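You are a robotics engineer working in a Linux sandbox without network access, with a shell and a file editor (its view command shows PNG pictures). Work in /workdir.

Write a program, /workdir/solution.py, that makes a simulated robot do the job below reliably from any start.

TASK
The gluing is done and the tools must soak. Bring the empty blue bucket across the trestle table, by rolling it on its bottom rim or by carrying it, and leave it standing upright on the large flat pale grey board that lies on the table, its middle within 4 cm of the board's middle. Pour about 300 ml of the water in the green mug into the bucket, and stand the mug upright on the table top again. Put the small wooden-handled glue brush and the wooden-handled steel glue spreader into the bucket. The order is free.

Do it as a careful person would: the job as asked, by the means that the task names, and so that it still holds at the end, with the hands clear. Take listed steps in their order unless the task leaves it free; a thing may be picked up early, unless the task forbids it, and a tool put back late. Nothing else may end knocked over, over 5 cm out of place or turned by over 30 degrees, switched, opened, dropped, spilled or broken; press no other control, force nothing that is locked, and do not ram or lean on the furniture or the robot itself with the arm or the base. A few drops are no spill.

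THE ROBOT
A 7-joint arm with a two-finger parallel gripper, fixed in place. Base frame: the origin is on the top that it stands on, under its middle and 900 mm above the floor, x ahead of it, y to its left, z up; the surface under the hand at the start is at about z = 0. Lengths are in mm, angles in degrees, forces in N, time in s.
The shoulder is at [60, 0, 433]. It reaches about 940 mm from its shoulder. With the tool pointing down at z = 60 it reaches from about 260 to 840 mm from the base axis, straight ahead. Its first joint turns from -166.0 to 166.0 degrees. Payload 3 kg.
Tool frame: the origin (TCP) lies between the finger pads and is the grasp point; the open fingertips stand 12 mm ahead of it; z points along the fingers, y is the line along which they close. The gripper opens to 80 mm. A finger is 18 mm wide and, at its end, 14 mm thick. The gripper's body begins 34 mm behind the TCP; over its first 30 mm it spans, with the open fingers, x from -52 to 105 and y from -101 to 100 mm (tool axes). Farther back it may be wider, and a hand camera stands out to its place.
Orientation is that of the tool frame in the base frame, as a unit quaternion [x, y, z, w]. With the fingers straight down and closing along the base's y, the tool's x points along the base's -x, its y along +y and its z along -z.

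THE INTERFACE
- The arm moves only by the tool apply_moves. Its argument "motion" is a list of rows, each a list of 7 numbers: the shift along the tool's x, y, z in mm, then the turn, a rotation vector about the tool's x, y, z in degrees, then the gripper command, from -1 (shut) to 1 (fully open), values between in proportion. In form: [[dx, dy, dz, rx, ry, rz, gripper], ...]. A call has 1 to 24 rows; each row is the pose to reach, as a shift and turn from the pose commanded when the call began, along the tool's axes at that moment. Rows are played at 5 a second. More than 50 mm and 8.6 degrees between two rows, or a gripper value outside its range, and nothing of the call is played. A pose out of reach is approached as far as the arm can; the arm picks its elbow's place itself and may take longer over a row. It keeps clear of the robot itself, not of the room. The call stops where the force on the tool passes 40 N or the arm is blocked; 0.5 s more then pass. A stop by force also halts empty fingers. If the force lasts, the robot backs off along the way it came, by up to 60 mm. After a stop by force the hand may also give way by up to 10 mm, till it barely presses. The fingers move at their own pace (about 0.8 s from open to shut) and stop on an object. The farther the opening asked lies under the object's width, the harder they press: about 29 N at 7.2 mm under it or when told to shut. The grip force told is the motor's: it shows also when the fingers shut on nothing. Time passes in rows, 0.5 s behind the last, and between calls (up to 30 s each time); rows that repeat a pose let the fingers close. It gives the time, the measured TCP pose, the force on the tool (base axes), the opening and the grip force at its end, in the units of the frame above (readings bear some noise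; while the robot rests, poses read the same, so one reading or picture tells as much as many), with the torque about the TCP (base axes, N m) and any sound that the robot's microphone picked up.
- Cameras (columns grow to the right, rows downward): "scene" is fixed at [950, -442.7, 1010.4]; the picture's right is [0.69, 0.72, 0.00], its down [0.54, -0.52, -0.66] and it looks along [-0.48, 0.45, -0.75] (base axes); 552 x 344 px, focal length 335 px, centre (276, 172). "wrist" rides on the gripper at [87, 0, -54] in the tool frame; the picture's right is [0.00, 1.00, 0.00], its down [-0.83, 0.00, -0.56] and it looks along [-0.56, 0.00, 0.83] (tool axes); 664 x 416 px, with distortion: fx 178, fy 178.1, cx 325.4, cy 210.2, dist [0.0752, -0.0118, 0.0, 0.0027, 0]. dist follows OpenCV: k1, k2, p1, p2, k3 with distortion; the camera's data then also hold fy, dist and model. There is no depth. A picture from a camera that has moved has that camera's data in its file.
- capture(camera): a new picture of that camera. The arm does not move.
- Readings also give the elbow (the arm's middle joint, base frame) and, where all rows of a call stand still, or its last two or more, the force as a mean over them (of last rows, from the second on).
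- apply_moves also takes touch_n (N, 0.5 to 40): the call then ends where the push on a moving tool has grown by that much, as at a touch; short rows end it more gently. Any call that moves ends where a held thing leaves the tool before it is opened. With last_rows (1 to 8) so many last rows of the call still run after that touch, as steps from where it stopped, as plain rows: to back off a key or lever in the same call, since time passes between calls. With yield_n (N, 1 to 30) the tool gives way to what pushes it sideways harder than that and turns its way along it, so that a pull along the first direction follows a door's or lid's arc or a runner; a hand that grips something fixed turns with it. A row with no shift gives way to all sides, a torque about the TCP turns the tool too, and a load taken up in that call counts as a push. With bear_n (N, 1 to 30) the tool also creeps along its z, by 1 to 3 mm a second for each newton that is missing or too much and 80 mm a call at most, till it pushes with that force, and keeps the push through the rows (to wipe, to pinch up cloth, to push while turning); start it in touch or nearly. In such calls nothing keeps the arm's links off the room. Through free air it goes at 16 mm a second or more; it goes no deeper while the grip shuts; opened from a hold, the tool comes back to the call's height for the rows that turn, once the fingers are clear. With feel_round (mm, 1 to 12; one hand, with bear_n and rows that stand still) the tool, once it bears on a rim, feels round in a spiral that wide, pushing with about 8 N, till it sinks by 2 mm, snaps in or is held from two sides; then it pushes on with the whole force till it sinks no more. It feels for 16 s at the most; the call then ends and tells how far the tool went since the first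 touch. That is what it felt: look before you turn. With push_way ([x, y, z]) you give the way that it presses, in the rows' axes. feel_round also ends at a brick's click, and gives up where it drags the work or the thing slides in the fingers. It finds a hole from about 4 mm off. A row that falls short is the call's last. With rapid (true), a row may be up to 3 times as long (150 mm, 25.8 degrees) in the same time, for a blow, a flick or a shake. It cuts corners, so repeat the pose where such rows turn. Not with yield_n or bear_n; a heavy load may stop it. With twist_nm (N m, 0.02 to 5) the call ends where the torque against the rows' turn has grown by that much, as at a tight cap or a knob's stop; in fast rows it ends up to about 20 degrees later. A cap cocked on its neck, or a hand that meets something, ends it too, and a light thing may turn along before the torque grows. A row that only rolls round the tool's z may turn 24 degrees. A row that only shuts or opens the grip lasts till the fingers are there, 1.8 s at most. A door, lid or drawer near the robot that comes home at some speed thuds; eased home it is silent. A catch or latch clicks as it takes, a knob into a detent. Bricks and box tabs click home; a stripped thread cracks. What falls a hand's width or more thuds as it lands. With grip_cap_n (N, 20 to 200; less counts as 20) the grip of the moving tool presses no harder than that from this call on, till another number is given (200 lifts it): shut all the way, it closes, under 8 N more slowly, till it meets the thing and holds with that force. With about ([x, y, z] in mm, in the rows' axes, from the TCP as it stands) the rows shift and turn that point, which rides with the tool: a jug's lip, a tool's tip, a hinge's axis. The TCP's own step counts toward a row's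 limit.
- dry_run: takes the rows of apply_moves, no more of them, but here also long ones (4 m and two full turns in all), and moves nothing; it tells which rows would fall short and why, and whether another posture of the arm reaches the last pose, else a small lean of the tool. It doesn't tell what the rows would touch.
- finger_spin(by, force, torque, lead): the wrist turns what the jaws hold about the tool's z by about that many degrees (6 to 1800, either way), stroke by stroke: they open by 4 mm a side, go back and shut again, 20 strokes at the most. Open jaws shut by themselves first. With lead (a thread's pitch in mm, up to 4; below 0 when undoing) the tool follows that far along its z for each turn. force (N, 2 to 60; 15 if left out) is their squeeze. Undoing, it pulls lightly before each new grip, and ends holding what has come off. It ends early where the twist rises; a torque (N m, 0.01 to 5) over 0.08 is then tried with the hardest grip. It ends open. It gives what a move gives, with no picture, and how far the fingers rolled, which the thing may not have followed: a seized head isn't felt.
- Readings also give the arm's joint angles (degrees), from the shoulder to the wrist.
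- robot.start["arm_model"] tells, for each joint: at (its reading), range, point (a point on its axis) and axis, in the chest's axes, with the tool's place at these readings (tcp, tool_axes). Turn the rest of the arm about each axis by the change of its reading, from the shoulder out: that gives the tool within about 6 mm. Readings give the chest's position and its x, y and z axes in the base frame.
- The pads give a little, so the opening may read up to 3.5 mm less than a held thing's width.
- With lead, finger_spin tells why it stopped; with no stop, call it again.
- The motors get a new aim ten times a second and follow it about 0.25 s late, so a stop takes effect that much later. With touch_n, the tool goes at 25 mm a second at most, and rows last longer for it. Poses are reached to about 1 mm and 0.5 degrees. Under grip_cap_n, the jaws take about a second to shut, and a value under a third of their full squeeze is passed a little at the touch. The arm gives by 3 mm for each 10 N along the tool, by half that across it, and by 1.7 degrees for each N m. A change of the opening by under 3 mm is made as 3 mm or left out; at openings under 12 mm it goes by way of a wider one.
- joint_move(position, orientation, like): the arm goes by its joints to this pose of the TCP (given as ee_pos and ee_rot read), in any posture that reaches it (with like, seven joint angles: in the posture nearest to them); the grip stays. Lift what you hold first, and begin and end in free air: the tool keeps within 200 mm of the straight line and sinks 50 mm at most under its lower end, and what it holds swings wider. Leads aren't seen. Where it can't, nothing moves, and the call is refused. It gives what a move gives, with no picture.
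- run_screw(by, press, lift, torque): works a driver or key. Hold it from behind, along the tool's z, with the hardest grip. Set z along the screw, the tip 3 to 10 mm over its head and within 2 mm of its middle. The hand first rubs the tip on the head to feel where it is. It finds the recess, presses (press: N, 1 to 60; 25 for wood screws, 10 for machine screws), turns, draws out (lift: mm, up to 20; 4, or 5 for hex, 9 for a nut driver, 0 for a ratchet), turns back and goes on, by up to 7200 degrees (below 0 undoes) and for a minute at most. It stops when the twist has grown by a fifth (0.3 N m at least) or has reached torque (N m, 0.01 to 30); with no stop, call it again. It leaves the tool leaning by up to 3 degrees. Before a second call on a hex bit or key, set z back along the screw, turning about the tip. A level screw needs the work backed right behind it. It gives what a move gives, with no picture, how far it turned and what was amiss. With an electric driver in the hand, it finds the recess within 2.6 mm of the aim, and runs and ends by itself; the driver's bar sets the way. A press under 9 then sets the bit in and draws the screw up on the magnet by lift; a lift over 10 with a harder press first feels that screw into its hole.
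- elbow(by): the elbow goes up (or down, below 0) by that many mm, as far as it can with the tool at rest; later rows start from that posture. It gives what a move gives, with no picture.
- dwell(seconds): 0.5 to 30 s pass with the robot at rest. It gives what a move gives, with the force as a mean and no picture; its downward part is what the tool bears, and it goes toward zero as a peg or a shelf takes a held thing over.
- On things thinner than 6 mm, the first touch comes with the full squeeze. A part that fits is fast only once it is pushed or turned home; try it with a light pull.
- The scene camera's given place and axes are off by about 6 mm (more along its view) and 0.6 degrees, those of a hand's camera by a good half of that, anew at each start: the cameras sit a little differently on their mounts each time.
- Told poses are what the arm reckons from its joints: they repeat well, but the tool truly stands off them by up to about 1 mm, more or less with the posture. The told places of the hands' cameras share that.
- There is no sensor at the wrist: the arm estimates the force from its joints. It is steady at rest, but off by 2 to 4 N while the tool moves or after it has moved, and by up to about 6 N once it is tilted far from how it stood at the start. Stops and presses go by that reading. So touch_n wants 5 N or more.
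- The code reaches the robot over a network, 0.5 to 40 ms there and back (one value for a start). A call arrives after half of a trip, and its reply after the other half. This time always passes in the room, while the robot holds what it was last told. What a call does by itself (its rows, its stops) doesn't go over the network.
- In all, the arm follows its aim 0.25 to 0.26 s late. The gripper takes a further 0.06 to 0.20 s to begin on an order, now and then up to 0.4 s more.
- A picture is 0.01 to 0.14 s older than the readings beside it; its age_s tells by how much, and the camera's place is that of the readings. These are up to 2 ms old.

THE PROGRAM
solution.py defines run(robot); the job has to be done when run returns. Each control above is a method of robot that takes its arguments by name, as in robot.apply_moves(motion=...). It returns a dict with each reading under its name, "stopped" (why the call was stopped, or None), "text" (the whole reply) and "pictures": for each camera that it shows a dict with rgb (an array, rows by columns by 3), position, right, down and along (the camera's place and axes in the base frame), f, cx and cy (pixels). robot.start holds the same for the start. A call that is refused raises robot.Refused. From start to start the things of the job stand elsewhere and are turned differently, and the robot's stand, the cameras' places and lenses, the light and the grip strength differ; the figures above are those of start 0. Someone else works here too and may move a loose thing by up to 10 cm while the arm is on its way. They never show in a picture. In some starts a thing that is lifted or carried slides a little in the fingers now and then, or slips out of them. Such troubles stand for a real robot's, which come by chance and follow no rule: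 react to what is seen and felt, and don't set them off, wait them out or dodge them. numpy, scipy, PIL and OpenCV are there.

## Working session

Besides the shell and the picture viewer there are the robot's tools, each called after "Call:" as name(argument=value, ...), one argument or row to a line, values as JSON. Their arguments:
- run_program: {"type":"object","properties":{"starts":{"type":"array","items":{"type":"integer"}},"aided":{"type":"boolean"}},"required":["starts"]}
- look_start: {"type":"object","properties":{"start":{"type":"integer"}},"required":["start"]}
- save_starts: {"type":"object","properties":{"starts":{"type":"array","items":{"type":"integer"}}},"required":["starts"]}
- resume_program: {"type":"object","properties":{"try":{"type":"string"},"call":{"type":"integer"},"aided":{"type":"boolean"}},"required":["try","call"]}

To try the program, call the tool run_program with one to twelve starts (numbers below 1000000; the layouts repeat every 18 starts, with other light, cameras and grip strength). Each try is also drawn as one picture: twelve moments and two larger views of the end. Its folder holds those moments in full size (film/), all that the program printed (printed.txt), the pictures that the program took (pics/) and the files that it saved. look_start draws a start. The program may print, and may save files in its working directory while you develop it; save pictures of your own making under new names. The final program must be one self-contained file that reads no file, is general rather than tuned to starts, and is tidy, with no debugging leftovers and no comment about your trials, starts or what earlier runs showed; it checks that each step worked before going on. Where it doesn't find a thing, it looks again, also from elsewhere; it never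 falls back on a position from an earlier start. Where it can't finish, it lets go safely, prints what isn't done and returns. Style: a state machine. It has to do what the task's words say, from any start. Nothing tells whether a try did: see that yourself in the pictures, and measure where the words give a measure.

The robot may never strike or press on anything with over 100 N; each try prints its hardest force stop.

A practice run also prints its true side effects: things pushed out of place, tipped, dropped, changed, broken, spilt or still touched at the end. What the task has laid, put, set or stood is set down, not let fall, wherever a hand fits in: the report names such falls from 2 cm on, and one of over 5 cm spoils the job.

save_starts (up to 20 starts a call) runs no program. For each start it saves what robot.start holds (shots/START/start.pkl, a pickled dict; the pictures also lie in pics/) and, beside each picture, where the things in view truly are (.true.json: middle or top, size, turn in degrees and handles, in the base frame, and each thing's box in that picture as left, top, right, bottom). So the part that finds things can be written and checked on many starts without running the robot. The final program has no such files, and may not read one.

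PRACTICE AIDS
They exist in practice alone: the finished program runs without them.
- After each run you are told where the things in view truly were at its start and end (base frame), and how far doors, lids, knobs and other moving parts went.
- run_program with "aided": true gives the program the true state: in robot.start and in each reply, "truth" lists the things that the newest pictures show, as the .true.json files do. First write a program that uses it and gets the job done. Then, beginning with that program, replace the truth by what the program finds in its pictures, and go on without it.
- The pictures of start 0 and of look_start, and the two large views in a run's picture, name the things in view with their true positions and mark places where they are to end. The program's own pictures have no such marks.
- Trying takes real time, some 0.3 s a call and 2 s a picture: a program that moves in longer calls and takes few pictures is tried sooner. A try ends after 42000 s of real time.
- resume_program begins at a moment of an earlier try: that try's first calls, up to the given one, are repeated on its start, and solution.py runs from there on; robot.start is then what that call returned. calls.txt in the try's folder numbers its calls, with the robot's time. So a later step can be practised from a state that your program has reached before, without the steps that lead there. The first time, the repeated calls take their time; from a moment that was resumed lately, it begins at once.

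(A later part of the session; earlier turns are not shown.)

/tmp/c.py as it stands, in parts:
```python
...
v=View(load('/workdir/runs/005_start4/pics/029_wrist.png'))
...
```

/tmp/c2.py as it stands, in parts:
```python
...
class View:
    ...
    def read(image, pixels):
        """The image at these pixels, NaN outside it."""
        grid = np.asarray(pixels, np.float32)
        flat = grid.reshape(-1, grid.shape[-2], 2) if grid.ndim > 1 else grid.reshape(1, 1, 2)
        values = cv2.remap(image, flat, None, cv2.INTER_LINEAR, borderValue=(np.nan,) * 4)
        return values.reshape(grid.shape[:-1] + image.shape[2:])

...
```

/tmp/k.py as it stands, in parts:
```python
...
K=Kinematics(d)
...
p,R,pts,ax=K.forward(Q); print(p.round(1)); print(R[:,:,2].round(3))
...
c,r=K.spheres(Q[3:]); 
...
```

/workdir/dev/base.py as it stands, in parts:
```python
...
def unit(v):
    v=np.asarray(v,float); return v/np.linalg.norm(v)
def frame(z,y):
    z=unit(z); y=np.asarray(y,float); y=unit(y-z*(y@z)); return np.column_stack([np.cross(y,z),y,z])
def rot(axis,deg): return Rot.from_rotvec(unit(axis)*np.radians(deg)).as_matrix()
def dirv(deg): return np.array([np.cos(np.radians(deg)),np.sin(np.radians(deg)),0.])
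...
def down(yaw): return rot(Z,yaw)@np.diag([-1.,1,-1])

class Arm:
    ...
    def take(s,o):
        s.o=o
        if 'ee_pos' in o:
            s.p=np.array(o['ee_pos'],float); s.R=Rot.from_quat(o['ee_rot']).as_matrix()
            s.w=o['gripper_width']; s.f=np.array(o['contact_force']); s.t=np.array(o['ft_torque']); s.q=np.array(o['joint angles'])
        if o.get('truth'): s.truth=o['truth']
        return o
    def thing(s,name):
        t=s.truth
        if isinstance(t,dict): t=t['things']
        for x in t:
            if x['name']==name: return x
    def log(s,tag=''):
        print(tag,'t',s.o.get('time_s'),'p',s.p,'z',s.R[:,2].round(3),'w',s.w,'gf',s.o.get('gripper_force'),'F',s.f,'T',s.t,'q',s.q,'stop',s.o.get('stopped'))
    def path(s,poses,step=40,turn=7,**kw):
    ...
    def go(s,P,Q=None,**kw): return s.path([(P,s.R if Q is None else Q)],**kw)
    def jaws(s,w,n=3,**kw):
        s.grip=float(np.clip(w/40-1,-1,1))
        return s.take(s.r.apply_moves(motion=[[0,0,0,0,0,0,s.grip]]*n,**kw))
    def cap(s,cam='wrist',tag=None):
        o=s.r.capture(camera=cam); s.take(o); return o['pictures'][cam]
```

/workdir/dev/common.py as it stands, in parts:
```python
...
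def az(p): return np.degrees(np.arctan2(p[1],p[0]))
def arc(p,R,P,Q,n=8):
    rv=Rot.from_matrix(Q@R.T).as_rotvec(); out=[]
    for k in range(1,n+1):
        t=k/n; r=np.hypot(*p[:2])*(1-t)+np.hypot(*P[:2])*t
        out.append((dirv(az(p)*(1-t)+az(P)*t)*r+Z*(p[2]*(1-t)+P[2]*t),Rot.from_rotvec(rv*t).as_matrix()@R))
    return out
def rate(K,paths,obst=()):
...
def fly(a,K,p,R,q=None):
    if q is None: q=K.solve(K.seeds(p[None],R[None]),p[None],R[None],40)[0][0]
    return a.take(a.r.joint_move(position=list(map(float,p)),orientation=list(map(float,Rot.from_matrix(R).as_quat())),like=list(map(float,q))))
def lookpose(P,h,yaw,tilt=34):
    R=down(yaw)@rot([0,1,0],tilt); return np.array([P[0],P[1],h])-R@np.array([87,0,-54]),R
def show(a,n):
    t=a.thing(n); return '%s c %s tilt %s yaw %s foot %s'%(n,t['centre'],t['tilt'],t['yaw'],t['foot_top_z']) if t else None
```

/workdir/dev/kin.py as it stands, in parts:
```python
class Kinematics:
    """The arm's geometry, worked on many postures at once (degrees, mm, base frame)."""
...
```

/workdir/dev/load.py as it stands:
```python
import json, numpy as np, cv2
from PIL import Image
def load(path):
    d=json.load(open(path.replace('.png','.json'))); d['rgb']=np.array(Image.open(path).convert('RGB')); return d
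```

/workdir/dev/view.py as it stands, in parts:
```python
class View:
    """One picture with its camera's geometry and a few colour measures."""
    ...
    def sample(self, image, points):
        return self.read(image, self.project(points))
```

```bash
cd /workdir; cat > dev/e5.py <<'E'
def best(K,C,obst,bonus=0):
    q0,miss,mar,clr=rate(K,C,obst); sc=np.minimum(mar,25)+np.minimum(clr,40)-miss*10-0.05*np.abs(q0[:,4])+bonus
    ok=(miss<2)&(mar>7)&(clr>12); sc[~ok]-=1000; i=np.argmax(sc); print('plan',ok.sum(),'of',len(ok),q0[i],round(miss[i],1),round(mar[i]),round(clr[i])); return (i,q0[i]) if ok[i] else (None,None)
def grasp(c,yaw,s,lean,roll=0,flip=False,w=46):
    h=dirv(yaw); R=frame(-Z*np.cos(np.radians(lean))-h*np.sin(np.radians(lean)),np.cross(h,Z))
    if (R[:,0]@h>0)!=flip: R=R@np.diag([-1,-1,1])
    R=rot(h,roll)@R
    tips=np.array([[x,y,12] for x in(-9,9) for y in (-w/2-14,w/2+14)])
    z=2-(tips@R.T)[:,2].min()
    body=np.array([[x,y,-34] for x,yy in ((-22,101),(22,101),(-52,30),(105,25)) for y in (-yy,yy)])
    return np.r_[c[:2],z]+h*s,R,z+(body@R.T)[:,2].min()
def high(g,R,z=400):
    r=np.hypot(*g[:2]); return np.r_[g[:2]*min(r,680)/r,z],R
def run(robot):
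    a=Arm(robot); K=Kinematics(robot.start); K.low[3]=30
    T={n:a.thing(n) for n in ['washing bucket','board offcut','mug','glue brush','glue spreader']}
    b=np.array(T['washing bucket']['centre']); m=np.array(T['mug']['centre']); hy=T['mug']['yaw']; bo=np.array(T['board offcut']['centre'])
    gap={457:0,359:15,273:35,537:70,491:200}.get(int(b[0]),0); print('GAP',gap)
    m=m+dirv(hy)*21.5
    C=[]
    for ang in range(0,360,30):
        for s in (1,-1):
            u=dirv(az(b)+ang); u2=dirv(az(bo)+ang); g=np.r_[b[:2],232]+u*117; g2=np.r_[bo[:2],240]+u2*117; R=frame(-Z,s*u); R2=frame(-Z,s*u2)
            C.append([(g+Z*170,R),(g,R),(g+Z*170,R)]+arc(g+Z*170,R,g2+Z*162,R2,6)+[(g2,R2)])
    i,q=best(K,C,[]); c=C[i]; fly(a,K,*c[0],q); a.jaws(50); a.go(c[1][0]+Z*40,c[1][1]); a.go(*c[1],step=10); a.jaws(0,5)
    a.go(*c[2],step=10); a.path(c[3:-1],step=20,turn=3)
    a.go(c[-1][0]+Z*60,c[-1][1],step=15); a.go(c[-1][0]-Z*10,c[-1][1],step=3,touch_n=12); a.jaws(50); a.go(c[-1][0]+Z*160); a.cap()
    bk=np.array(a.thing('washing bucket')['centre']); print('bucket off',bk-bo)
    obst=[(bk[0],bk[1],120,258),(m[0],m[1],60,120),(30,0,220,100)]
    for name,L,S in (('glue spreader',210,(50,25,80)),('glue brush',200,(20,50,-25,-60))):
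        t=T[name]; c0=np.array(t['centre']); yaw=t['yaw']
        C=[];I=[]
        for s in S:
            for lean in (0,-15,15,-25,25,-35,35):
                for roll in (0,-8,8):
                    for flip in (False,True):
                        g,R,low=grasp(c0,yaw,s,lean,roll,flip)
                        if low>10: C.append([high(g,R),(g+Z*100,R),(g,R)]); I.append((s,lean,roll,flip))
        i,q=best(K,C,obst,np.array([-abs(x[1])*.1-abs(x[2])-S.index(x[0])*4 for x in I])); print(name,I[i]); c=C[i]; s0,lean,roll,flip=I[i]
        fly(a,K,*c[0],q); a.jaws(46); a.go(*c[1]); a.cap(); a.go(c[2][0]+Z*25,c[2][1]); a.go(*c[2],step=4,touch_n=8); a.jaws(0,5); a.log('shut'); a.go(*c[1],step=15); a.cap(); print(show(a,name)); a.go(*c[0])
        C=[];I=[]
        for y2 in range(0,360,20):
            c2=b-dirv(y2)*30
            g,R,_=grasp(c2,y2,s0,lean,roll,flip); g2,R2,_=grasp(c2,y2,L/2-17,36)
            C.append([high(g,R),(g+Z*100,R),(g,R)]); I.append([high(g2,R2),(g2+Z*100,R2),(g2,R2)])
        _,mi,ma,cl=rate(K,I,obst); i,q=best(K,C,obst,np.minimum(ma,30)+np.minimum(cl,40)-mi*10); c=C[i]
        fly(a,K,*c[0],q); a.go(c[2][0]+Z*25,c[2][1]); a.go(*c[2],step=4,touch_n=8); a.jaws(46); a.go(*c[1]); a.cap(); a.go(*c[0])
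        t=a.thing(name); print(show(a,name)); g,R,_=grasp(np.array(t['centre']),t['yaw'],L/2-17,36); c=[high(g,R),(g+Z*130,R),(g,R)]
        i,q=best(K,[c],obst)
        if i is None: continue
        fly(a,K,*c[0],q); a.go(*c[1]); a.cap(); a.go(g+Z*25,R); a.go(g,R,step=4,touch_n=8); a.jaws(0,5); a.log('end grasp'); a.cap(); a.go(*c[1],step=15); a.cap(); print(show(a,name)); a.go(*high(g,R,480))
        C=[]; beta=28; e=R.T@(np.r_[np.array(t['centre'])[:2],t['centre'][2]]-dirv(t['yaw'])*L/2-g)
        for y2 in range(0,360,15):
            R3=down(y2)@rot([0,1,0],-beta); u=unit(R3[:,0]*[1,1,0]); p=np.r_[bk[:2],8+5+gap-(R3@e)[2]]-u*29
            C.append([(np.r_[p[:2],480],R3),(p,R3)])
        i,q=best(K,C,obst[1:]); c=C[i]; print('tip rel',c[1][0]+c[1][1]@e-bk, 'x',c[1][1][:,0])
        fly(a,K,*c[0],q); a.cap(); a.go(np.r_[c[1][0][:2],max(310,c[1][0][2])],c[1][1]); a.cap(); print(show(a,name)); a.go(*c[1],step=5,touch_n=8); a.log('in'); a.cap(); a.cap('scene'); print(show(a,name),show(a,'washing bucket'))
        a.jaws(50); a.cap(); print(show(a,name)); a.go(*c[0],step=15); a.cap(); print(show(a,name),show(a,'washing bucket'))
    fly(a,K,*lookpose(bk,480,az(bk))); a.cap()
E
cat dev/base.py dev/kin.py dev/common.py dev/e5.py > solution.py; python3 -c "
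exec(open('solution.py').read()); print((down(0)@rot([0,1,0],-28)), down(0)@rot([0,1,0],34))"
```

```text
[[-0.88  0.    0.47]
 [ 0.    1.    0.  ]
 [-0.47  0.   -0.88]] [[-0.83  0.   -0.56]
 [ 0.    1.    0.  ]
 [ 0.56  0.   -0.83]]
```

Call:
run_program(
  starts=[1,2,3,5,6],
  aided=true,
)

```text
start 1: the program ran to its end; ended at 159 s after 92 calls; force stops 0; side effects: table spreader was dropped, not set down; glue spreader was let fall 5 cm into its place; picture: runs/006_start1/film.png
truly, at the start (base frame, mm): washing bucket middle [457.0, -31.0, 125.0], turned 136.0 degrees; board offcut middle [64.0, 416.0, 4.0], turned -48.0 degrees; mug middle [405.0, 233.0, 60.0], turned 95.0 degrees; trestle table top [324.0, 93.0, 0.0], turned -127.0 degrees; glue brush middle [803.0, 115.0, 8.0], turned 97.0 degrees; glue spreader middle [566.0, 291.0, 9.0], turned 134.0 degrees
truly, at the end (base frame, mm): washing bucket middle [59.0, 408.0, 133.0], turned -144.0 degrees; board offcut middle [64.0, 416.0, 4.0], turned -48.0 degrees; mug middle [405.0, 233.0, 60.0], turned 95.0 degrees; trestle table top [324.0, 93.0, 0.0], turned -127.0 degrees; glue brush middle [56.0, 415.0, 68.0], turned -90.0 degrees; glue spreader middle [62.0, 405.0, 56.0], turned -89.0 degrees
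truly, parts that move: washing bucket handle turns from -132 (shut) to 132 (open) degrees: 131.6 at the start, 131.6 to 131.6 on the way, 131.6 at the end
8  16.7] z [-0.1  -0.58 -0.81] w 29.9 gf 24.1 F [-2.2  0.8 -1. ] T [ 0.12 -0.01  0.35] q [ 15.3  43.4  -3.7 129.8 -57.6  36.8 -11.9] stop None
glue spreader c [453.0, -62.0, 140.0] tilt 1 yaw 80.0 foot [131.0, 149.0]
plan 12 of 24 [  82.46  -12.89    7.04  123.      1.07   97.79 -181.18] 0.0 28 99
tip rel [   0.     48.42 -120.  ] x [ 0.    0.88 -0.47]
glue spreader c [58.0, 413.0, 228.0] tilt 64 yaw -88.0 foot [130.0, 326.0]
in t 88.3 p [ 58.4 380.5 190.1] z [-0.   -0.47 -0.88] w 29.9 gf 23.7 F [-1.3 -0.2 -1. ] T [0.13 0.05 0.18] q [  81.4   13.8    8.5  139.7   -2.3   54.8 -178. ] stop None
glue spreader c [58.0, 413.0, 108.0] tilt 64 yaw -90.0 foot [10.0, 206.0] washing bucket c [59.0, 409.0, 133.0] tilt 0 yaw -144.0 foot [8.0, 258.0]
glue spreader c [62.0, 405.0, 57.0] tilt 23 yaw -89.0 foot [7.0, 107.0]
glue spreader c [62.0, 405.0, 57.0] tilt 23 yaw -89.0 foot [7.0, 107.0] washing bucket c [59.0, 408.0, 133.0] tilt 0 yaw -144.0 foot [8.0, 258.0]
plan 77 of 120 [  9.46  14.01   1.11 104.79  -0.31  61.2  -86.31] 0.0 21 99
glue brush (20, 0, 0, False)
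shut t 107.0 p [800.3 135.6  13.8] z [-0. -0. -1.] w 25.5 gf 23.7 F [-1.   0.2  0. ] T [0.03 0.05 0.08] q [  9.5  77.7   1.6  54.8  -2.3  47.7 -85.9] stop None
glue brush c [803.0, 114.0, 107.0] tilt 0 yaw 97.0 foot [99.0, 115.0]
plan 15 of 18 [ -4.83 -24.26  -1.04 148.51  -0.52  55.74 -85.48] 0.0 21 99
glue brush c [452.0, -61.0, 8.0] tilt 0 yaw 80.0 foot [0.0, 15.0]
plan 1 of 1 [ 13.4  -12.92   3.07 138.77 -32.42  74.58 -49.13] 0.0 33 47
end grasp t 131.7 p [467.4  20.7  17.6] z [-0.1  -0.58 -0.81] w 25.7 gf 24.2 F [-1.9  0.4  0.7] T [0.17 0.03 0.23] q [ 13.7  43.2  -3.  129.9 -58.9  37.  -11.7] stop None
glue brush c [452.0, -60.0, 132.0] tilt 3 yaw 80.0 foot [119.0, 145.0]
plan 12 of 24 [  82.46  -12.89    7.04  123.      1.07   97.79 -181.18] 0.0 28 99
tip rel [   0.     43.13 -120.  ] x [ 0.    0.88 -0.47]
glue brush c [59.0, 404.0, 230.0] tilt 66 yaw -90.0 foot [136.0, 325.0]
in t 148.2 p [ 59.2 380.3 181.3] z [ 0.   -0.47 -0.88] w 25.7 gf 24.2 F [-1.7  1.3  0.4] T [ 0.09 -0.1   0.14] q [  81.5   15.     8.4  139.8   -2.8   53.3 -177.6] stop None
glue brush c [60.0, 422.0, 111.0] tilt 53 yaw -90.0 foot [26.0, 195.0] washing bucket c [59.0, 408.0, 133.0] tilt 0 yaw -144.0 foot [8.0, 258.0]
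glue brush c [56.0, 415.0, 68.0] tilt 27 yaw -90.0 foot [16.0, 121.0]
glue brush c [56.0, 415.0, 68.0] tilt 27 yaw -90.0 foot [16.0, 121.0] washing bucket c [59.0, 408.0, 133.0] tilt 0 yaw -144.0 foot [8.0, 258.0]

start 2: the program ran to its end; ended at 165 s after 92 calls; force stops 0; side effects: table spreader was dropped, not set down; glue spreader was let fall 6 cm into its place; picture: runs/006_start2/film.png
truly, at the start (base frame, mm): washing bucket middle [359.0, -166.0, 125.0], turned -90.0 degrees; board offcut middle [148.0, 465.0, 4.0], turned -35.0 degrees; mug middle [493.0, 269.0, 60.0], turned 25.0 degrees; glue brush middle [862.0, 55.0, 8.0], turned 144.0 degrees; glue spreader middle [629.0, 196.0, 9.0], turned 53.0 degrees
truly, at the end (base frame, mm): washing bucket middle [141.0, 463.0, 133.0], turned 3.0 degrees; board offcut middle [148.0, 465.0, 4.0], turned -35.0 degrees; mug middle [493.0, 269.0, 60.0], turned 25.0 degrees; trestle table top [359.0, 58.0, 0.0], turned -127.0 degrees; glue brush middle [142.0, 469.0, 70.0], turned -110.0 degrees; glue spreader middle [137.0, 462.0, 56.0], turned -109.0 degrees; washing bucket handle middle [146.0, 363.0, 101.0], turned to 131.6 degrees (shut -132.0, open 132.0)
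truly, parts that move: washing bucket handle turns from -132 (shut) to 132 (open) degrees: 131.6 at the start, 131.6 to 131.6 on the way, 131.6 at the end
.0 gf 40.8 F [-1.5 -0.2 -0.2] T [ 0.04 -0.28 -0.04] q [-29.5  46.   -2.3 121.5   9.   48.5   0.5] stop None
glue spreader c [336.0, -147.0, 139.0] tilt 0 yaw -40.0 foot [130.0, 148.0]
plan 16 of 24 [  72.69   -2.23    6.59  111.35    2.25   98.8  -176.01] 0.0 33 99
tip rel [  12.53   46.77 -105.  ] x [ 0.23  0.85 -0.47]
glue spreader c [141.0, 466.0, 227.0] tilt 64 yaw -105.0 foot [129.0, 326.0]
in t 86.7 p [133.4 434.5 204.8] z [-0.12 -0.46 -0.88] w 30.0 gf 40.5 F [-0.2  2.8 -0.5] T [-0.27 -0.14 -0.05] q [  73.4   19.     6.3  127.9    0.1   61.1 -175.5] stop None
glue spreader c [141.0, 465.0, 122.0] tilt 64 yaw -104.0 foot [24.0, 221.0] washing bucket c [141.0, 463.0, 133.0] tilt 0 yaw 3.0 foot [8.0, 258.0]
glue spreader c [136.0, 461.0, 56.0] tilt 23 yaw -109.0 foot [7.0, 105.0]
glue spreader c [136.0, 461.0, 56.0] tilt 23 yaw -109.0 foot [7.0, 105.0] washing bucket c [141.0, 462.0, 133.0] tilt 0 yaw 3.0 foot [8.0, 258.0]
plan 33 of 120 [  9.3    9.07  -0.86 114.81 -14.36  46.2   53.53] 0.0 24 99
glue brush (50, 15, 0, True)
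shut t 107.3 p [820.9  85.1  16.1] z [ 0.21 -0.15 -0.97] w 25.5 gf 40.6 F [ 1.   1.2 -0.1] T [-0.02  0.02 -0.1 ] q [  8.9  74.7  -2.3  63.9 -15.1  31.7  56.7] stop None
glue brush c [863.0, 53.0, 108.0] tilt 1 yaw 144.0 foot [99.0, 116.0]
plan 8 of 18 [ -26.27  -21.64   -4.29  143.76    1.02   72.6  -170.49] 0.0 23 99
glue brush c [335.0, -145.0, 8.0] tilt 0 yaw -40.0 foot [0.0, 15.0]
plan 1 of 1 [-29.84  -1.94  -2.84 123.8    4.23  93.88   6.28] 0.0 43 99
end grasp t 137.8 p [ 398.7 -198.3   16.6] z [-0.45  0.38 -0.81] w 25.5 gf 41.5 F [-2.   0.5 -1.4] T [ 0.19 -0.23 -0.05] q [-30.4  45.5  -1.3 122.9   8.   47.4   1.1] stop None
glue brush c [334.0, -145.0, 138.0] tilt 0 yaw -40.0 foot [130.0, 145.0]
plan 16 of 24 [  72.69   -2.23    6.59  111.35    2.25   98.8  -176.01] 0.0 33 99
tip rel [  11.16   41.66 -105.  ] x [ 0.23  0.85 -0.47]
glue brush c [141.0, 463.0, 231.0] tilt 64 yaw -105.0 foot [138.0, 324.0]
in t 154.4 p [133.7 435.5 197.4] z [-0.12 -0.45 -0.89] w 25.5 gf 40.7 F [0.6 2.4 1.7] T [ 0.25 -0.06 -0.11] q [  67.5   20.2   12.   128.    -1.9   59.7 -173.7] stop None
glue brush c [143.0, 470.0, 122.0] tilt 59 yaw -105.0 foot [33.0, 212.0] washing bucket c [141.0, 462.0, 133.0] tilt 0 yaw 3.0 foot [8.0, 258.0]
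glue brush c [142.0, 469.0, 70.0] tilt 28 yaw -110.0 foot [16.0, 124.0]
glue brush c [142.0, 469.0, 70.0] tilt 28 yaw -110.0 foot [16.0, 124.0] washing bucket c [141.0, 463.0, 133.0] tilt 0 yaw 3.0 foot [8.0, 258.0]

start 3: the program ran to its end; ended at 167 s after 92 calls; force stops 0; side effects: glue brush was dropped, not set down; table spreader was dropped, not set down; glue brush was let fall 7 cm into its place; glue spreader was let fall 7 cm into its place; picture: runs/006_start3/film.png
truly, at the start (base frame, mm): washing bucket middle [273.0, -436.0, 125.0], turned 2.0 degrees; board offcut middle [303.0, 300.0, 4.0], turned 98.0 degrees; mug middle [478.0, -202.0, 60.0], turned 63.0 degrees; trestle table top [295.0, -163.0, 0.0], turned -172.0 degrees; glue brush middle [633.0, -483.0, 8.0], turned -101.0 degrees; glue spreader middle [638.0, -231.0, 9.0], turned -80.0 degrees
truly, at the end (base frame, mm): washing bucket middle [305.0, 300.0, 133.0], turned 106.0 degrees; board offcut middle [303.0, 300.0, 4.0], turned 98.0 degrees; mug middle [478.0, -202.0, 60.0], turned 63.0 degrees; trestle table top [295.0, -163.0, 0.0], turned -172.0 degrees; glue brush middle [307.0, 309.0, 70.0], turned -146.0 degrees; glue spreader middle [305.0, 296.0, 57.0], turned -139.0 degrees; washing bucket handle middle [401.0, 327.0, 101.0], turned to 131.6 degrees (shut -132.0, open 132.0)
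truly, parts that move: washing bucket handle turns from -132 (shut) to 132 (open) degrees: 131.6 at the start, 131.6 to 131.6 on the way, 131.6 at the end
[ 1.6 -1.1 -1. ] T [ 0.16 -0.14  0.01] q [-63.6  60.1  -4.7  88.3  12.3  67.4   4.3] stop None
glue spreader c [267.0, -407.0, 140.0] tilt 1 yaw -80.0 foot [130.0, 150.0]
plan 17 of 24 [  46.28  -16.68    3.21  126.91    2.88   97.69 -176.2 ] 0.0 30 99
tip rel [ 34.24  34.24 -85.  ] x [ 0.62  0.62 -0.47]
glue spreader c [307.0, 302.0, 227.0] tilt 64 yaw -135.0 foot [129.0, 325.0]
in t 94.7 p [284.7 279.1 225.4] z [-0.33 -0.33 -0.88] w 29.8 gf 39.7 F [ 2.5 -0.2 -2.1] T [ 0.03  0.17 -0.07] q [  44.9    5.6    5.3  144.2    2.2   58.2 -176.2] stop None
glue spreader c [307.0, 301.0, 143.0] tilt 64 yaw -135.0 foot [45.0, 241.0] washing bucket c [305.0, 300.0, 133.0] tilt 0 yaw 106.0 foot [8.0, 258.0]
glue spreader c [304.0, 295.0, 57.0] tilt 23 yaw -139.0 foot [7.0, 107.0]
glue spreader c [304.0, 295.0, 57.0] tilt 23 yaw -139.0 foot [7.0, 107.0] washing bucket c [304.0, 300.0, 133.0] tilt 0 yaw 106.0 foot [8.0, 258.0]
plan 80 of 120 [ -35.45   12.97   -3.95  108.56  -15.6    52.33 -109.34] 0.0 24 99
glue brush (20, -15, 0, True)
shut t 111.9 p [ 629.3 -502.7   15.5] z [-0.05 -0.25 -0.97] w 25.3 gf 39.7 F [ 0.5 -0.7 -0.7] T [ 0.09  0.03 -0.03] q [ -36.9   75.1   -4.4   62.1  -14.9   37.  -105.2] stop None
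glue brush c [633.0, -482.0, 108.0] tilt 0 yaw -101.0 foot [100.0, 115.0]
plan 16 of 18 [-53.63  -3.55  -4.91 126.48 -14.35  65.72 -51.59] 0.0 43 99
glue brush c [304.0, -436.0, 8.0] tilt 0 yaw -180.0 foot [0.0, 15.0]
plan 1 of 1 [-71.   -13.64  -8.67 142.38  43.53  52.82  72.8 ] 0.0 32 99
end grasp t 138.1 p [ 220.6 -435.2   16.4] z [ 0.59  0.   -0.81] w 25.5 gf 39.9 F [1.7 0.  0.5] T [ 0.27 -0.17 -0.28] q [-73.1  44.8  -2.2 125.9  92.3  36.1  16.3] stop None
glue brush c [305.0, -436.0, 138.0] tilt 0 yaw 180.0 foot [131.0, 146.0]
plan 16 of 24 [  46.28  -16.68    3.21  126.91    2.88   97.69 -176.2 ] 0.0 30 99
tip rel [ 30.5  30.5 -85. ] x [ 0.62  0.62 -0.47]
glue brush c [305.0, 299.0, 231.0] tilt 64 yaw -136.0 foot [138.0, 324.0]
in t 155.7 p [284.3 280.1 217. ] z [-0.33 -0.33 -0.88] w 25.5 gf 39.7 F [ 0.7 -0.4 -3.1] T [0.06 0.21 0.09] q [  44.6    6.8    5.6  144.2    2.1   56.9 -176.2] stop None
glue brush c [305.0, 300.0, 138.0] tilt 64 yaw -136.0 foot [45.0, 232.0] washing bucket c [304.0, 300.0, 133.0] tilt 0 yaw 106.0 foot [8.0, 258.0]
glue brush c [307.0, 309.0, 70.0] tilt 28 yaw -146.0 foot [15.0, 124.0]
glue brush c [307.0, 309.0, 70.0] tilt 28 yaw -146.0 foot [15.0, 124.0] washing bucket c [305.0, 300.0, 133.0] tilt 0 yaw 106.0 foot [8.0, 258.0]

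start 5: the program ran to its end; ended at 159 s after 91 calls; force stops 0; side effects: glue brush was dropped, not set down; table spreader was dropped, not set down; glue brush was let fall 10 cm into its place; glue spreader was let fall 12 cm into its place; picture: runs/006_start5/film.png
truly, at the start (base frame, mm): washing bucket middle [537.0, -149.0, 125.0], turned -130.0 degrees; board offcut middle [118.0, 476.0, 4.0], turned 27.0 degrees; mug middle [452.0, 128.0, 60.0], turned 88.0 degrees; trestle table top [359.0, 58.0, 0.0], turned -127.0 degrees; glue brush middle [812.0, 120.0, 8.0], turned -69.0 degrees; glue spreader middle [578.0, 314.0, 9.0], turned 128.0 degrees
truly, at the end (base frame, mm): washing bucket middle [122.0, 487.0, 133.0], turned -31.0 degrees; board offcut middle [118.0, 476.0, 4.0], turned 27.0 degrees; mug middle [452.0, 128.0, 60.0], turned 88.0 degrees; trestle table top [359.0, 58.0, 0.0], turned -127.0 degrees; glue brush middle [122.0, 494.0, 70.0], turned -98.0 degrees; glue spreader middle [120.0, 485.0, 56.0], turned -107.0 degrees; washing bucket handle middle [70.0, 402.0, 101.0], turned to 131.6 degrees (shut -132.0, open 132.0)
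truly, parts that move: washing bucket handle turns from -132 (shut) to 132 (open) degrees: 131.6 at the start, 131.6 to 131.6 on the way, 131.6 at the end
29.9 gf 30.8 F [ 0.3  2.1 -1.3] T [-0.3  -0.09  0.02] q [ 51.4  51.5  -1.9 109.3 -53.   42.9 -28.6] stop None
glue spreader c [505.0, 290.0, 140.0] tilt 0 yaw 126.0 foot [130.0, 150.0]
plan 18 of 24 [  74.91    1.78    6.93  106.59    3.05   99.47 -173.36] 0.0 35 99
tip rel [ 12.53  46.77 -50.  ] x [ 0.23  0.85 -0.47]
glue spreader c [122.0, 493.0, 227.0] tilt 63 yaw -104.0 foot [129.0, 325.0]
in t 89.1 p [114.4 460.3 259.8] z [-0.12 -0.45 -0.88] w 29.9 gf 30.5 F [-2.   2.2 -0.7] T [-0.32  0.07  0.3 ] q [  72.3   15.8    9.9  122.7    1.    69.4 -173.1] stop None
glue spreader c [122.0, 492.0, 178.0] tilt 64 yaw -104.0 foot [80.0, 276.0] washing bucket c [122.0, 489.0, 133.0] tilt 0 yaw -31.0 foot [8.0, 258.0]
glue spreader c [121.0, 484.0, 56.0] tilt 23 yaw -106.0 foot [7.0, 105.0]
glue spreader c [121.0, 484.0, 56.0] tilt 23 yaw -106.0 foot [7.0, 105.0] washing bucket c [122.0, 487.0, 133.0] tilt 0 yaw -31.0 foot [8.0, 258.0]
plan 66 of 120 [ 11.47  12.77  -0.15 107.66 -17.43  58.22 -90.63] 0.0 19 99
glue brush (20, -15, 0, True)
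shut t 106.6 p [818.6 102.   15.5] z [ 0.1  -0.24 -0.97] w 25.5 gf 31.0 F [-1.2  1.8  0.1] T [-0.23 -0.09  0.12] q [ 10.6  79.8  -1.   51.5 -18.9  47.3 -87.8] stop None
glue brush c [813.0, 119.0, 108.0] tilt 0 yaw -69.0 foot [100.0, 115.0]
plan 16 of 18 [-11.2   -0.27  -1.2  122.33 -12.81  67.75 -46.52] 0.0 47 99
glue brush c [559.0, -131.0, 8.0] tilt 0 yaw -140.0 foot [0.0, 15.0]
plan 1 of 1 [-27.03 -13.99  -4.61 143.46  46.51  48.29  77.12] 0.0 31 99
end grasp t 132.4 p [ 495.6 -184.2   16.8] z [ 0.45  0.37 -0.81] w 25.5 gf 30.4 F [-0.7  0.1  1.5] T [0.   0.07 0.14] q [-26.8  44.9  -0.8 125.4  99.3  33.7  16.7] stop None
glue brush c [557.0, -131.0, 138.0] tilt 0 yaw -139.0 foot [130.0, 146.0]
plan 18 of 24 [  74.91    1.78    6.93  106.59    3.05   99.47 -173.36] 0.0 35 99
tip rel [ 11.16  41.66 -50.  ] x [ 0.23  0.85 -0.47]
glue brush c [121.0, 484.0, 230.0] tilt 67 yaw -105.0 foot [136.0, 325.0]
in t 148.5 p [114.2 460.8 251.3] z [-0.12 -0.45 -0.88] w 25.5 gf 31.3 F [-0.2  2.4 -0.4] T [-0.31  0.17  0.18] q [  60.4   17.7   22.2  122.8   -2.8   68.3 -169.8] stop None
glue brush c [120.0, 484.0, 172.0] tilt 66 yaw -105.0 foot [78.0, 267.0] washing bucket c [122.0, 487.0, 133.0] tilt 0 yaw -31.0 foot [8.0, 258.0]
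glue brush c [122.0, 494.0, 70.0] tilt 28 yaw -98.0 foot [16.0, 123.0]
glue brush c [122.0, 494.0, 70.0] tilt 28 yaw -98.0 foot [16.0, 123.0] washing bucket c [122.0, 487.0, 133.0] tilt 0 yaw -31.0 foot [8.0, 258.0]

start 6: the program ran to its end; ended at 150 s after 92 calls; force stops 0; side effects: glue brush was dropped, not set down; table spreader was dropped, not set down; glue brush was let fall 27 cm into its place; glue spreader was let fall 7 cm into its place; picture: runs/006_start6/film.png
truly, at the start (base frame, mm): washing bucket middle [491.0, -208.0, 125.0], turned 148.0 degrees; board offcut middle [158.0, 443.0, 4.0], turned -132.0 degrees; mug middle [399.0, 40.0, 60.0], turned -173.0 degrees; trestle table top [359.0, -13.0, 0.0], turned -127.0 degrees; glue brush middle [812.0, 11.0, 8.0], turned 146.0 degrees; glue spreader middle [575.0, 180.0, 9.0], turned 3.0 degrees
truly, at the end (base frame, mm): washing bucket middle [156.0, 441.0, 133.0], turned -121.0 degrees; board offcut middle [158.0, 443.0, 4.0], turned -132.0 degrees; mug middle [399.0, 40.0, 60.0], turned -173.0 degrees; trestle table top [359.0, -13.0, 0.0], turned -127.0 degrees; glue brush middle [154.0, 446.0, 34.0], turned -165.0 degrees; glue spreader middle [469.0, -202.0, 9.0], turned -20.0 degrees
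truly, parts that move: washing bucket handle turns from -132 (shut) to 132 (open) degrees: 131.6 at the start, 131.6 to 131.6 on the way, 131.6 at the end
5.3 -178.1] stop None
glue spreader c [469.0, -203.0, 9.0] tilt 0 yaw -20.0 foot [0.0, 18.0] washing bucket c [155.0, 440.0, 133.0] tilt 0 yaw -121.0 foot [8.0, 258.0]
glue spreader c [469.0, -203.0, 9.0] tilt 0 yaw -20.0 foot [0.0, 18.0]
glue spreader c [469.0, -203.0, 9.0] tilt 0 yaw -20.0 foot [0.0, 18.0] washing bucket c [155.0, 440.0, 133.0] tilt 0 yaw -121.0 foot [8.0, 258.0]
plan 69 of 120 [  2.15  13.87  -0.45 104.97   0.12  61.16  35.67] 0.0 26 99
glue brush (20, 0, 0, True)
shut t 104.1 p [795.3  21.6  13.5] z [ 0. -0. -1.] w 25.4 gf 39.7 F [1.5 1.1 0.8] T [-0.12  0.15  0.06] q [ 2.4 73.  -1.  64.4  1.1 42.5 35.4] stop None
glue brush c [813.0, 12.0, 108.0] tilt 0 yaw 147.0 foot [100.0, 116.0]
plan 15 of 18 [-25.45  -9.8   -1.48 134.59  -0.31  55.21  93.27] 0.0 26 90
STOP time_s: 114.6
ee_pos: [486.6, -216.4, 30.5]
ee_rot: [0.867, 0.499, -0.001, 0.002]
contact_force: [1.4, 1.0, 1.7]
ft_torque: [-0.07, 0.02, 0.15]
gripper_width: 25.4
gripper_force: 39.7
joint angles: [-25.3, 42.1, -0.8, 132.7, 4.0, 5.0, 90.3]
elbow: [306.0, -117.9, 612.0]
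joints allow a turn about the tool's z of: [70.0, -350.0]
chest position: [0.0, 0.1, 432.9]
chest axes: [[1.0, 0.0, 0.0], [0.0, 1.0, 0.0], [0.0, 0.0, 1.0]]
stopped in row 5: the force on the tool changed by as much as was asked; the commanded pose now lies on the row's line, as far along as the tool got
glue brush c [478.0, -239.0, 22.0] tilt 8 yaw 60.0 foot [0.0, 43.0]
plan 1 of 1 [ -7.46  -0.43  -0.86 125.14 -34.71  73.62 -52.77] 0.0 47 61
end grasp t 130.5 p [ 518.6 -167.4   17.4] z [-0.29 -0.51 -0.81] w 6.6 gf 40.2 F [1.4 1.7 1.5] T [-0.09 -0.16  0.14] q [ -6.4  48.3  -6.1 117.4 -50.6  39.2 -24.4] stop None
glue brush c [445.0, -218.0, 161.0] tilt 27 yaw 37.0 foot [143.0, 180.0]
plan 19 of 24 [  70.87   -5.69    6.29  115.31    1.57   98.34 -178.18] 0.0 31 99
tip rel [14.42 53.82 80.  ] x [ 0.23  0.85 -0.47]
glue brush c [201.0, 450.0, 310.0] tilt 80 yaw -153.0 foot [217.0, 402.0]
in t 140.9 p [147.8 412.4 375.3] z [-0.12 -0.45 -0.88] w 6.6 gf 40.3 F [1.4 0.7 0.1] T [-0.13  0.21  0.14] q [  66.7   -0.9   10.7  125.6    1.3   83.1 -178.2] stop None
glue brush c [201.0, 450.0, 310.0] tilt 80 yaw -153.0 foot [217.0, 402.0] washing bucket c [157.0, 441.0, 133.0] tilt 0 yaw -121.0 foot [8.0, 258.0]
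glue brush c [154.0, 446.0, 34.0] tilt 172 yaw -165.0 foot [13.0, 55.0]
glue brush c [154.0, 446.0, 34.0] tilt 172 yaw -165.0 foot [13.0, 55.0] washing bucket c [156.0, 441.0, 133.0] tilt 0 yaw -121.0 foot [8.0, 258.0]
```

```bash
cd /workdir/runs; for s in 5 6; do echo == $s; grep -vE "^(ee_|contact|ft_|grip|joint|elbow|chest|stops)" 006_start$s/printed.txt | head -17 | cut -c1-150; done; cd 006_start1/pics; ls | grep png | tr '\n' ' '
```

```text
== 5
GAP 70
plan 21 of 24 [ -3.88  -4.62  -0.19 128.53  -0.02  56.1   11.45] 0.0 38 99
STOP time_s: 31.7
stopped in row 23: the force on the tool changed by as much as was asked; the commanded pose now lies on the row's line, as far along as the tool got
bucket off [  4.  13. 129.]
plan 85 of 90 [ 34.01  10.8    2.06 109.29  -0.45  59.93  88.26] 0.0 30 61
glue spreader (50, 0, 0, True)
shut t 46.0 p [547.2 352.9  13.7] z [ 0. -0. -1.] w 0.0 gf 24.5 F [ 0.6  1.5 -0.6] T [-0.01  0.11  0.04] q [ 35.6  53.9   0.2 106.   -1.3  20.2  88.7]
glue spreader c [506.0, 290.0, 9.0] tilt 0 yaw 126.0 foot [0.0, 18.0]
plan 16 of 18 [ -15.74   -2.81   -1.7   126.73   -0.1    56.09 -177.38] 0.0 30 99
glue spreader c [506.0, 290.0, 9.0] tilt 0 yaw 126.0 foot [0.0, 18.0]
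plan 1 of 1 [ 50.1    5.77   3.35 117.73 -36.33  72.68 -56.36] 0.0 47 55
end grasp t 76.8 p [454.  361.   17.1] z [ 0.34 -0.47 -0.81] w 29.9 gf 30.8 F [ 0.3  2.1 -1.3] T [-0.3  -0.09  0.02] q [ 51.4  51.5  -1.9 109.3 -53.  
glue spreader c [505.0, 290.0, 140.0] tilt 0 yaw 126.0 foot [130.0, 150.0]
plan 18 of 24 [  74.91    1.78    6.93  106.59    3.05   99.47 -173.36] 0.0 35 99
tip rel [ 12.53  46.77 -50.  ] x [ 0.23  0.85 -0.47]
glue spreader c [122.0, 493.0, 227.0] tilt 63 yaw -104.0 foot [129.0, 325.0]
== 6
GAP 200
plan 21 of 24 [ -13.52    0.76   -1.19  122.07    0.02   57.18 -141.75] 0.0 43 99
STOP time_s: 33.4
stopped in row 23: the force on the tool changed by as much as was asked; the commanded pose now lies on the row's line, as far along as the tool got
bucket off [ -3.  -3. 129.]
plan 83 of 90 [ 16.83   9.42   1.12 111.15  -0.21  59.44  15.06] 0.0 46 99
glue spreader (50, 0, 0, False)
shut t 49.1 p [625.3 181.8  14.6] z [ 0.   -0.01 -1.  ] w 29.6 gf 39.7 F [1.3 0.7 0.8] T [-0.09  0.13  0.28] q [ 17.6  53.    0.2 107.8  -1.2  19.3  1
glue spreader c [574.0, 180.0, 109.0] tilt 0 yaw 3.0 foot [99.0, 118.0]
plan 15 of 18 [-23.48  -6.33  -2.02 130.77  -0.27  55.56  -5.33] 0.0 39 96
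glue spreader c [463.0, -198.0, 9.0] tilt 0 yaw -20.0 foot [0.0, 18.0]
plan 1 of 1 [-22.2   23.24  -2.33  89.44  -1.85 103.24  -4.48] 0.0 39 99
end grasp t 74.4 p [ 545.2 -228.6   17.3] z [-0.55  0.2  -0.81] w 30.0 gf 39.7 F [2.1 1.6 0.4] T [-0.1   0.09  0.11] q [-21.8  59.9  -2.9  88.6   0.  
STOP time_s: 76.4
stopped in row 8: the held thing left the tool; the commanded pose is now the measured one
glue spreader c [469.0, -203.0, 9.0] tilt 0 yaw -20.0 foot [0.0, 18.0]
plan 19 of 24 [  70.87   -5.69    6.29  115.31    1.57   98.34 -178.18] 0.0 31 99
000_scene.png 000_wrist.png 018_wrist.png 023_wrist.png 029_wrist.png 038_wrist.png 043_wrist.png 048_wrist.png 050_wrist.png 054_wrist.png 057_wrist.png 060_wrist.png 061_scene.png 063_wrist.png 066_wrist.png 071_wrist.png 077_wrist.png 085_wrist.png 090_wrist.png 095_wrist.png 097_wrist.png 101_wrist.png 103_wrist.png 107_wrist.png 108_scene.png 110_wrist.png 112_wrist.png 115_wrist.png 
```

```bash
cd /workdir; cat dev/base.py dev/load.py dev/view.py > /tmp/c.py; cat >> /tmp/c.py <<'E'
def rect(v,c,yaw,z,L=130,W=50,res=0.5):
    s=np.arange(-L,L,res); t=np.arange(-W,W,res); h=dirv(yaw); n=np.cross(Z,h)
    P=np.r_[c,z]+s[None,:,None]*h-t[:,None,None]*n
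    im=np.nan_to_num(v.sample(v.rgb,P)).astype(np.uint8).copy()
    for k in range(-100,101,50): cv2.line(im,(int((k+L)/res),0),(int((k+L)/res),12),(255,0,0),1)
    return im
L=[('006_start1/pics/043',(453,-61),80,14),('006_start1/pics/090',(452,-61),80,12),('006_start1/pics/023',(566,291),134,14),('006_start1/pics/071',(803,115),97,12),
('006_start2/pics/043',(336,-147),-40,14),('006_start2/pics/090',(335,-145),-40,12),('006_start3/pics/043',(267,-407),-80,14),('006_start3/pics/071',(633,-483),-101,12)]
ims=[rect(View(load(f'/workdir/runs/{p}_wrist.png')),c,y,z) for p,c,y,z in L]
A=np.vstack([np.hstack(ims[i:i+2]) for i in range(0,8,2)])
B=[np.array(Image.open(f'/workdir/runs/006_start1/pics/{n}_wrist.png').convert('RGB').resize((520,326))) for n in ('050','097','060','112')]
B=np.vstack([np.hstack(B[:2]),np.hstack(B[2:])])
Image.fromarray(np.vstack([A,B])).save('/tmp/m.png')
E
python3 /tmp/c.py
```

```text
Traceback (most recent call last):
  File "/tmp/c.py", line 109, in <module>
    ims=[rect(View(load(f'/workdir/runs/{p}_wrist.png')),c,y,z) for p,c,y,z in L]
                   ~~~~^^^^^^^^^^^^^^^^^^^^^^^^^^^^^^^^
  File "/tmp/c.py", line 52, in load
    d=json.load(open(path.replace('.png','.json'))); d['rgb']=np.array(Image.open(path).convert('RGB')); return d
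                ~~~~^^^^^^^^^^^^^^^^^^^^^^^^^^^^^^
FileNotFoundError: [Errno 2] No such file or directory: '/workdir/runs/006_start2/pics/043_wrist.json'
```

View /tmp/m.png

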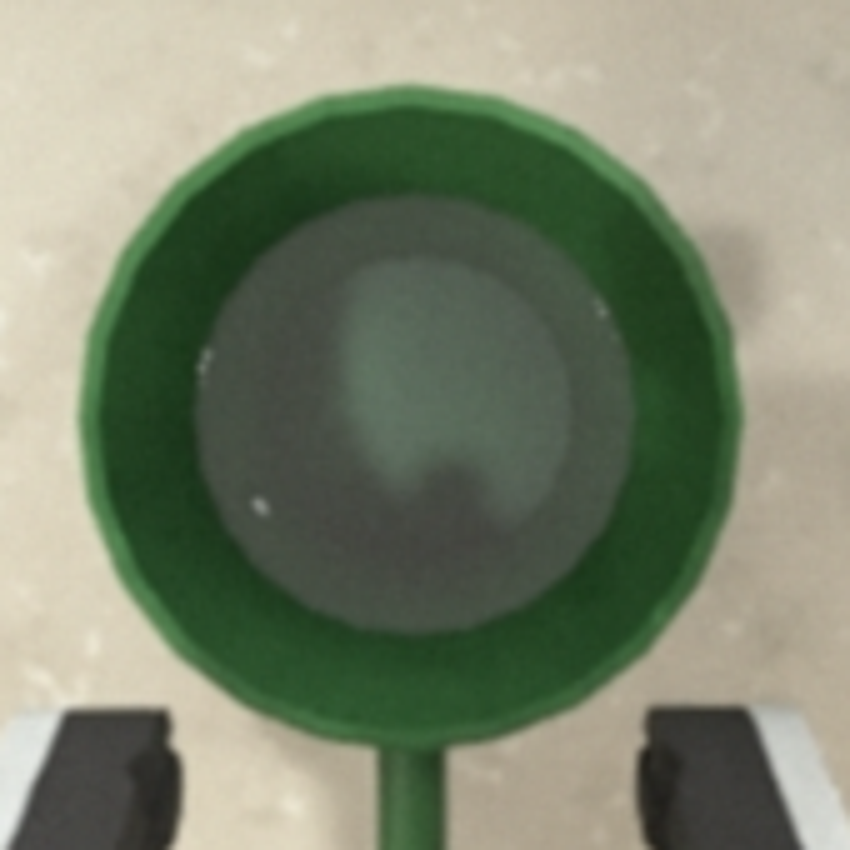

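```bash
cd /workdir; python3 - <<'E'
s=open('/tmp/c.py').read()
s=s[:s.index("L=[('006")]+'''
import glob
def nth(st,k): return sorted(glob.glob(f'/workdir/runs/006_start{st}/pics/*_wrist.png'))[k]
L=[(1,5,(453,-61),80,14),(1,17,(452,-61),80,12),(1,2,(566,291),134,14),(1,13,(803,115),97,12),(2,5,(336,-147),-40,14),(2,16,(335,-145),-40,12),(3,5,(267,-407),-80,14),(3,13,(633,-483),-101,12)]
L[1]=(1,16,(452,-61),80,12)
ims=[rect(View(load(nth(st,k))),c,y,z) for st,k,c,y,z in L]
A=np.vstack([np.hstack(ims[i:i+2]) for i in range(0,8,2)])
B=[np.array(Image.open(f'/workdir/runs/006_start1/pics/{n}_wrist.png').convert('RGB').resize((520,326))) for n in ('050','097','060','112')]
B=np.vstack([np.hstack(B[:2]),np.hstack(B[2:])])
Image.fromarray(np.vstack([A,B])).save('/tmp/m.png')
'''
open('/tmp/c.py','w').write(s)
E
python3 /tmp/c.py
```

```text
(no output)
```

View /tmp/m.png

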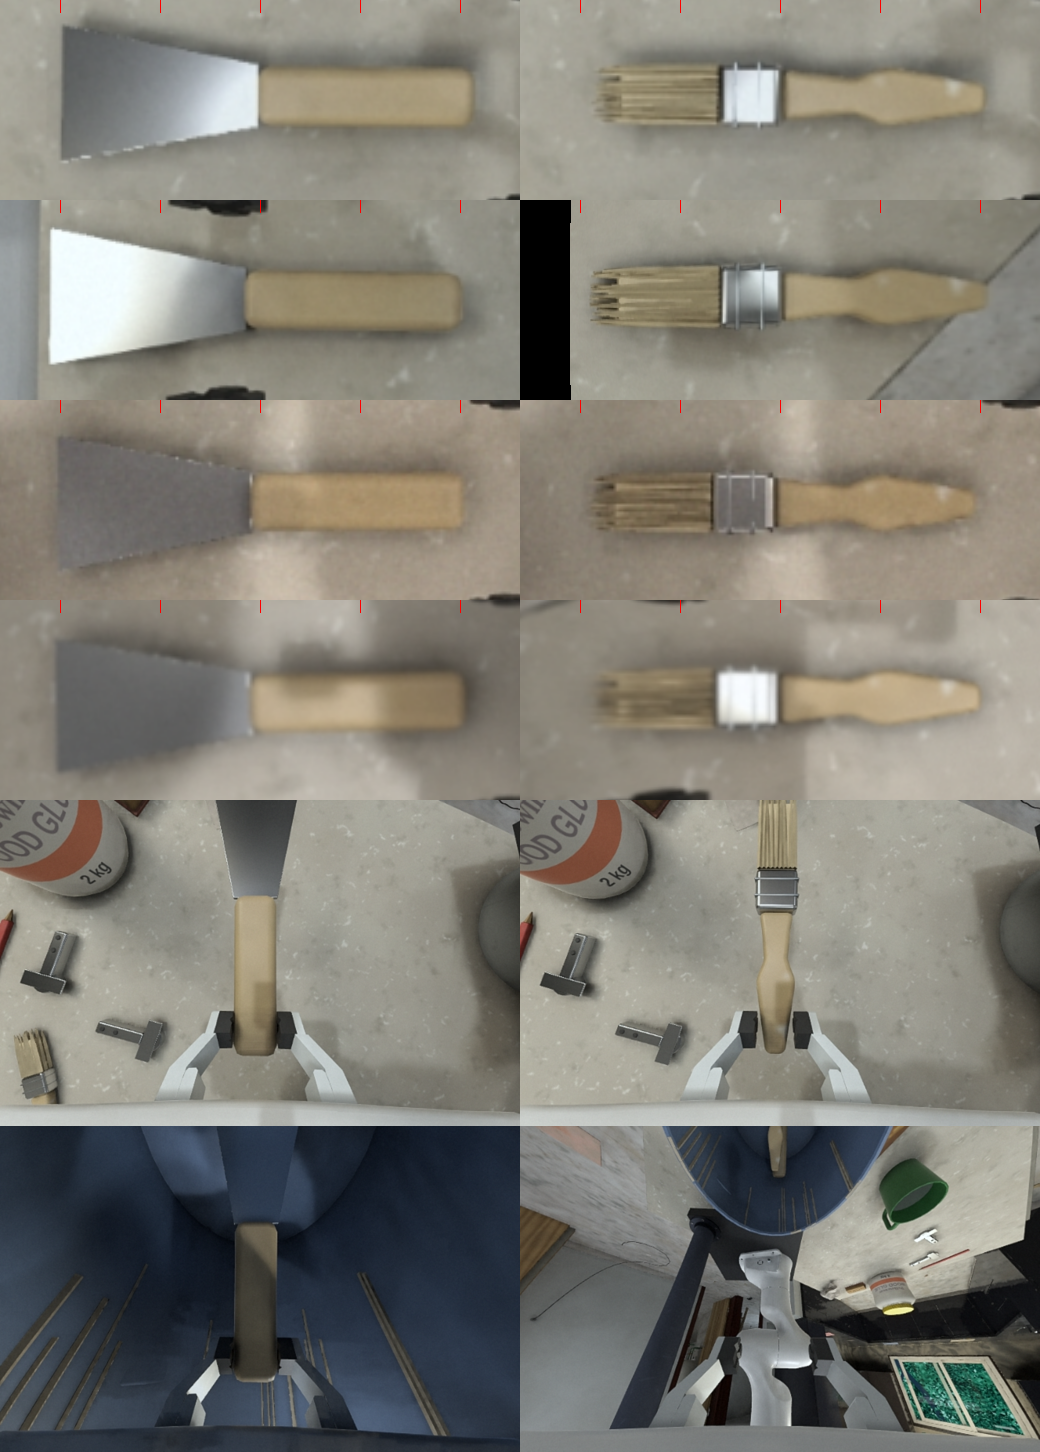

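```bash
cd /workdir; cat > dev/e6.py <<'E'
def run(robot):
    a=Arm(robot); K=Kinematics(robot.start); K.low[3]=30
    T={n:a.thing(n) for n in ['washing bucket','board offcut','mug','glue brush','glue spreader']}
    b=np.array(T['washing bucket']['centre']); m=np.array(T['mug']['centre']); bo=np.array(T['board offcut']['centre']); m=m+dirv(T['mug']['yaw'])*21.5
    def shot(tag):
        a.take(robot.dwell(seconds=0.5)); a.cap(); print('SHOT',json.dumps(dict(tag=tag,p=a.p.tolist(),R=a.R.tolist(),w=a.w,truth=a.truth)))
    for azm in (-45,10,65):
        fly(a,K,*lookpose(dirv(azm)*420,620,azm,17)); shot('survey')
    for off in (-110,110):
        fly(a,K,*lookpose(bo+dirv(az(bo)+90)*off,500,az(bo),28)); shot('board')
    for rel in (-75,45,165):
        fly(a,K,np.r_[b[:2],420],down(az(b)+rel)); shot('bucket')
    fly(a,K,*lookpose(m,500,az(m)))
    for off in (-40,40):
        a.go(*lookpose(m+dirv(az(m)+90)*off,260,az(m))); shot('mug')
    a.go(*lookpose(m,500,az(m)))
    for n in ('glue spreader','glue brush'):
        c=np.array(T[n]['centre']); r=np.hypot(*c[:2]); p=c*min(r-80,720)/r
        fly(a,K,np.r_[p[:2],380],down(az(c))); a.go(np.r_[p[:2],260]); shot(n); a.go(np.r_[p[:2],380])
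E
cat dev/base.py dev/kin.py dev/common.py dev/e6.py > solution.py
```

```text
(no output)
```

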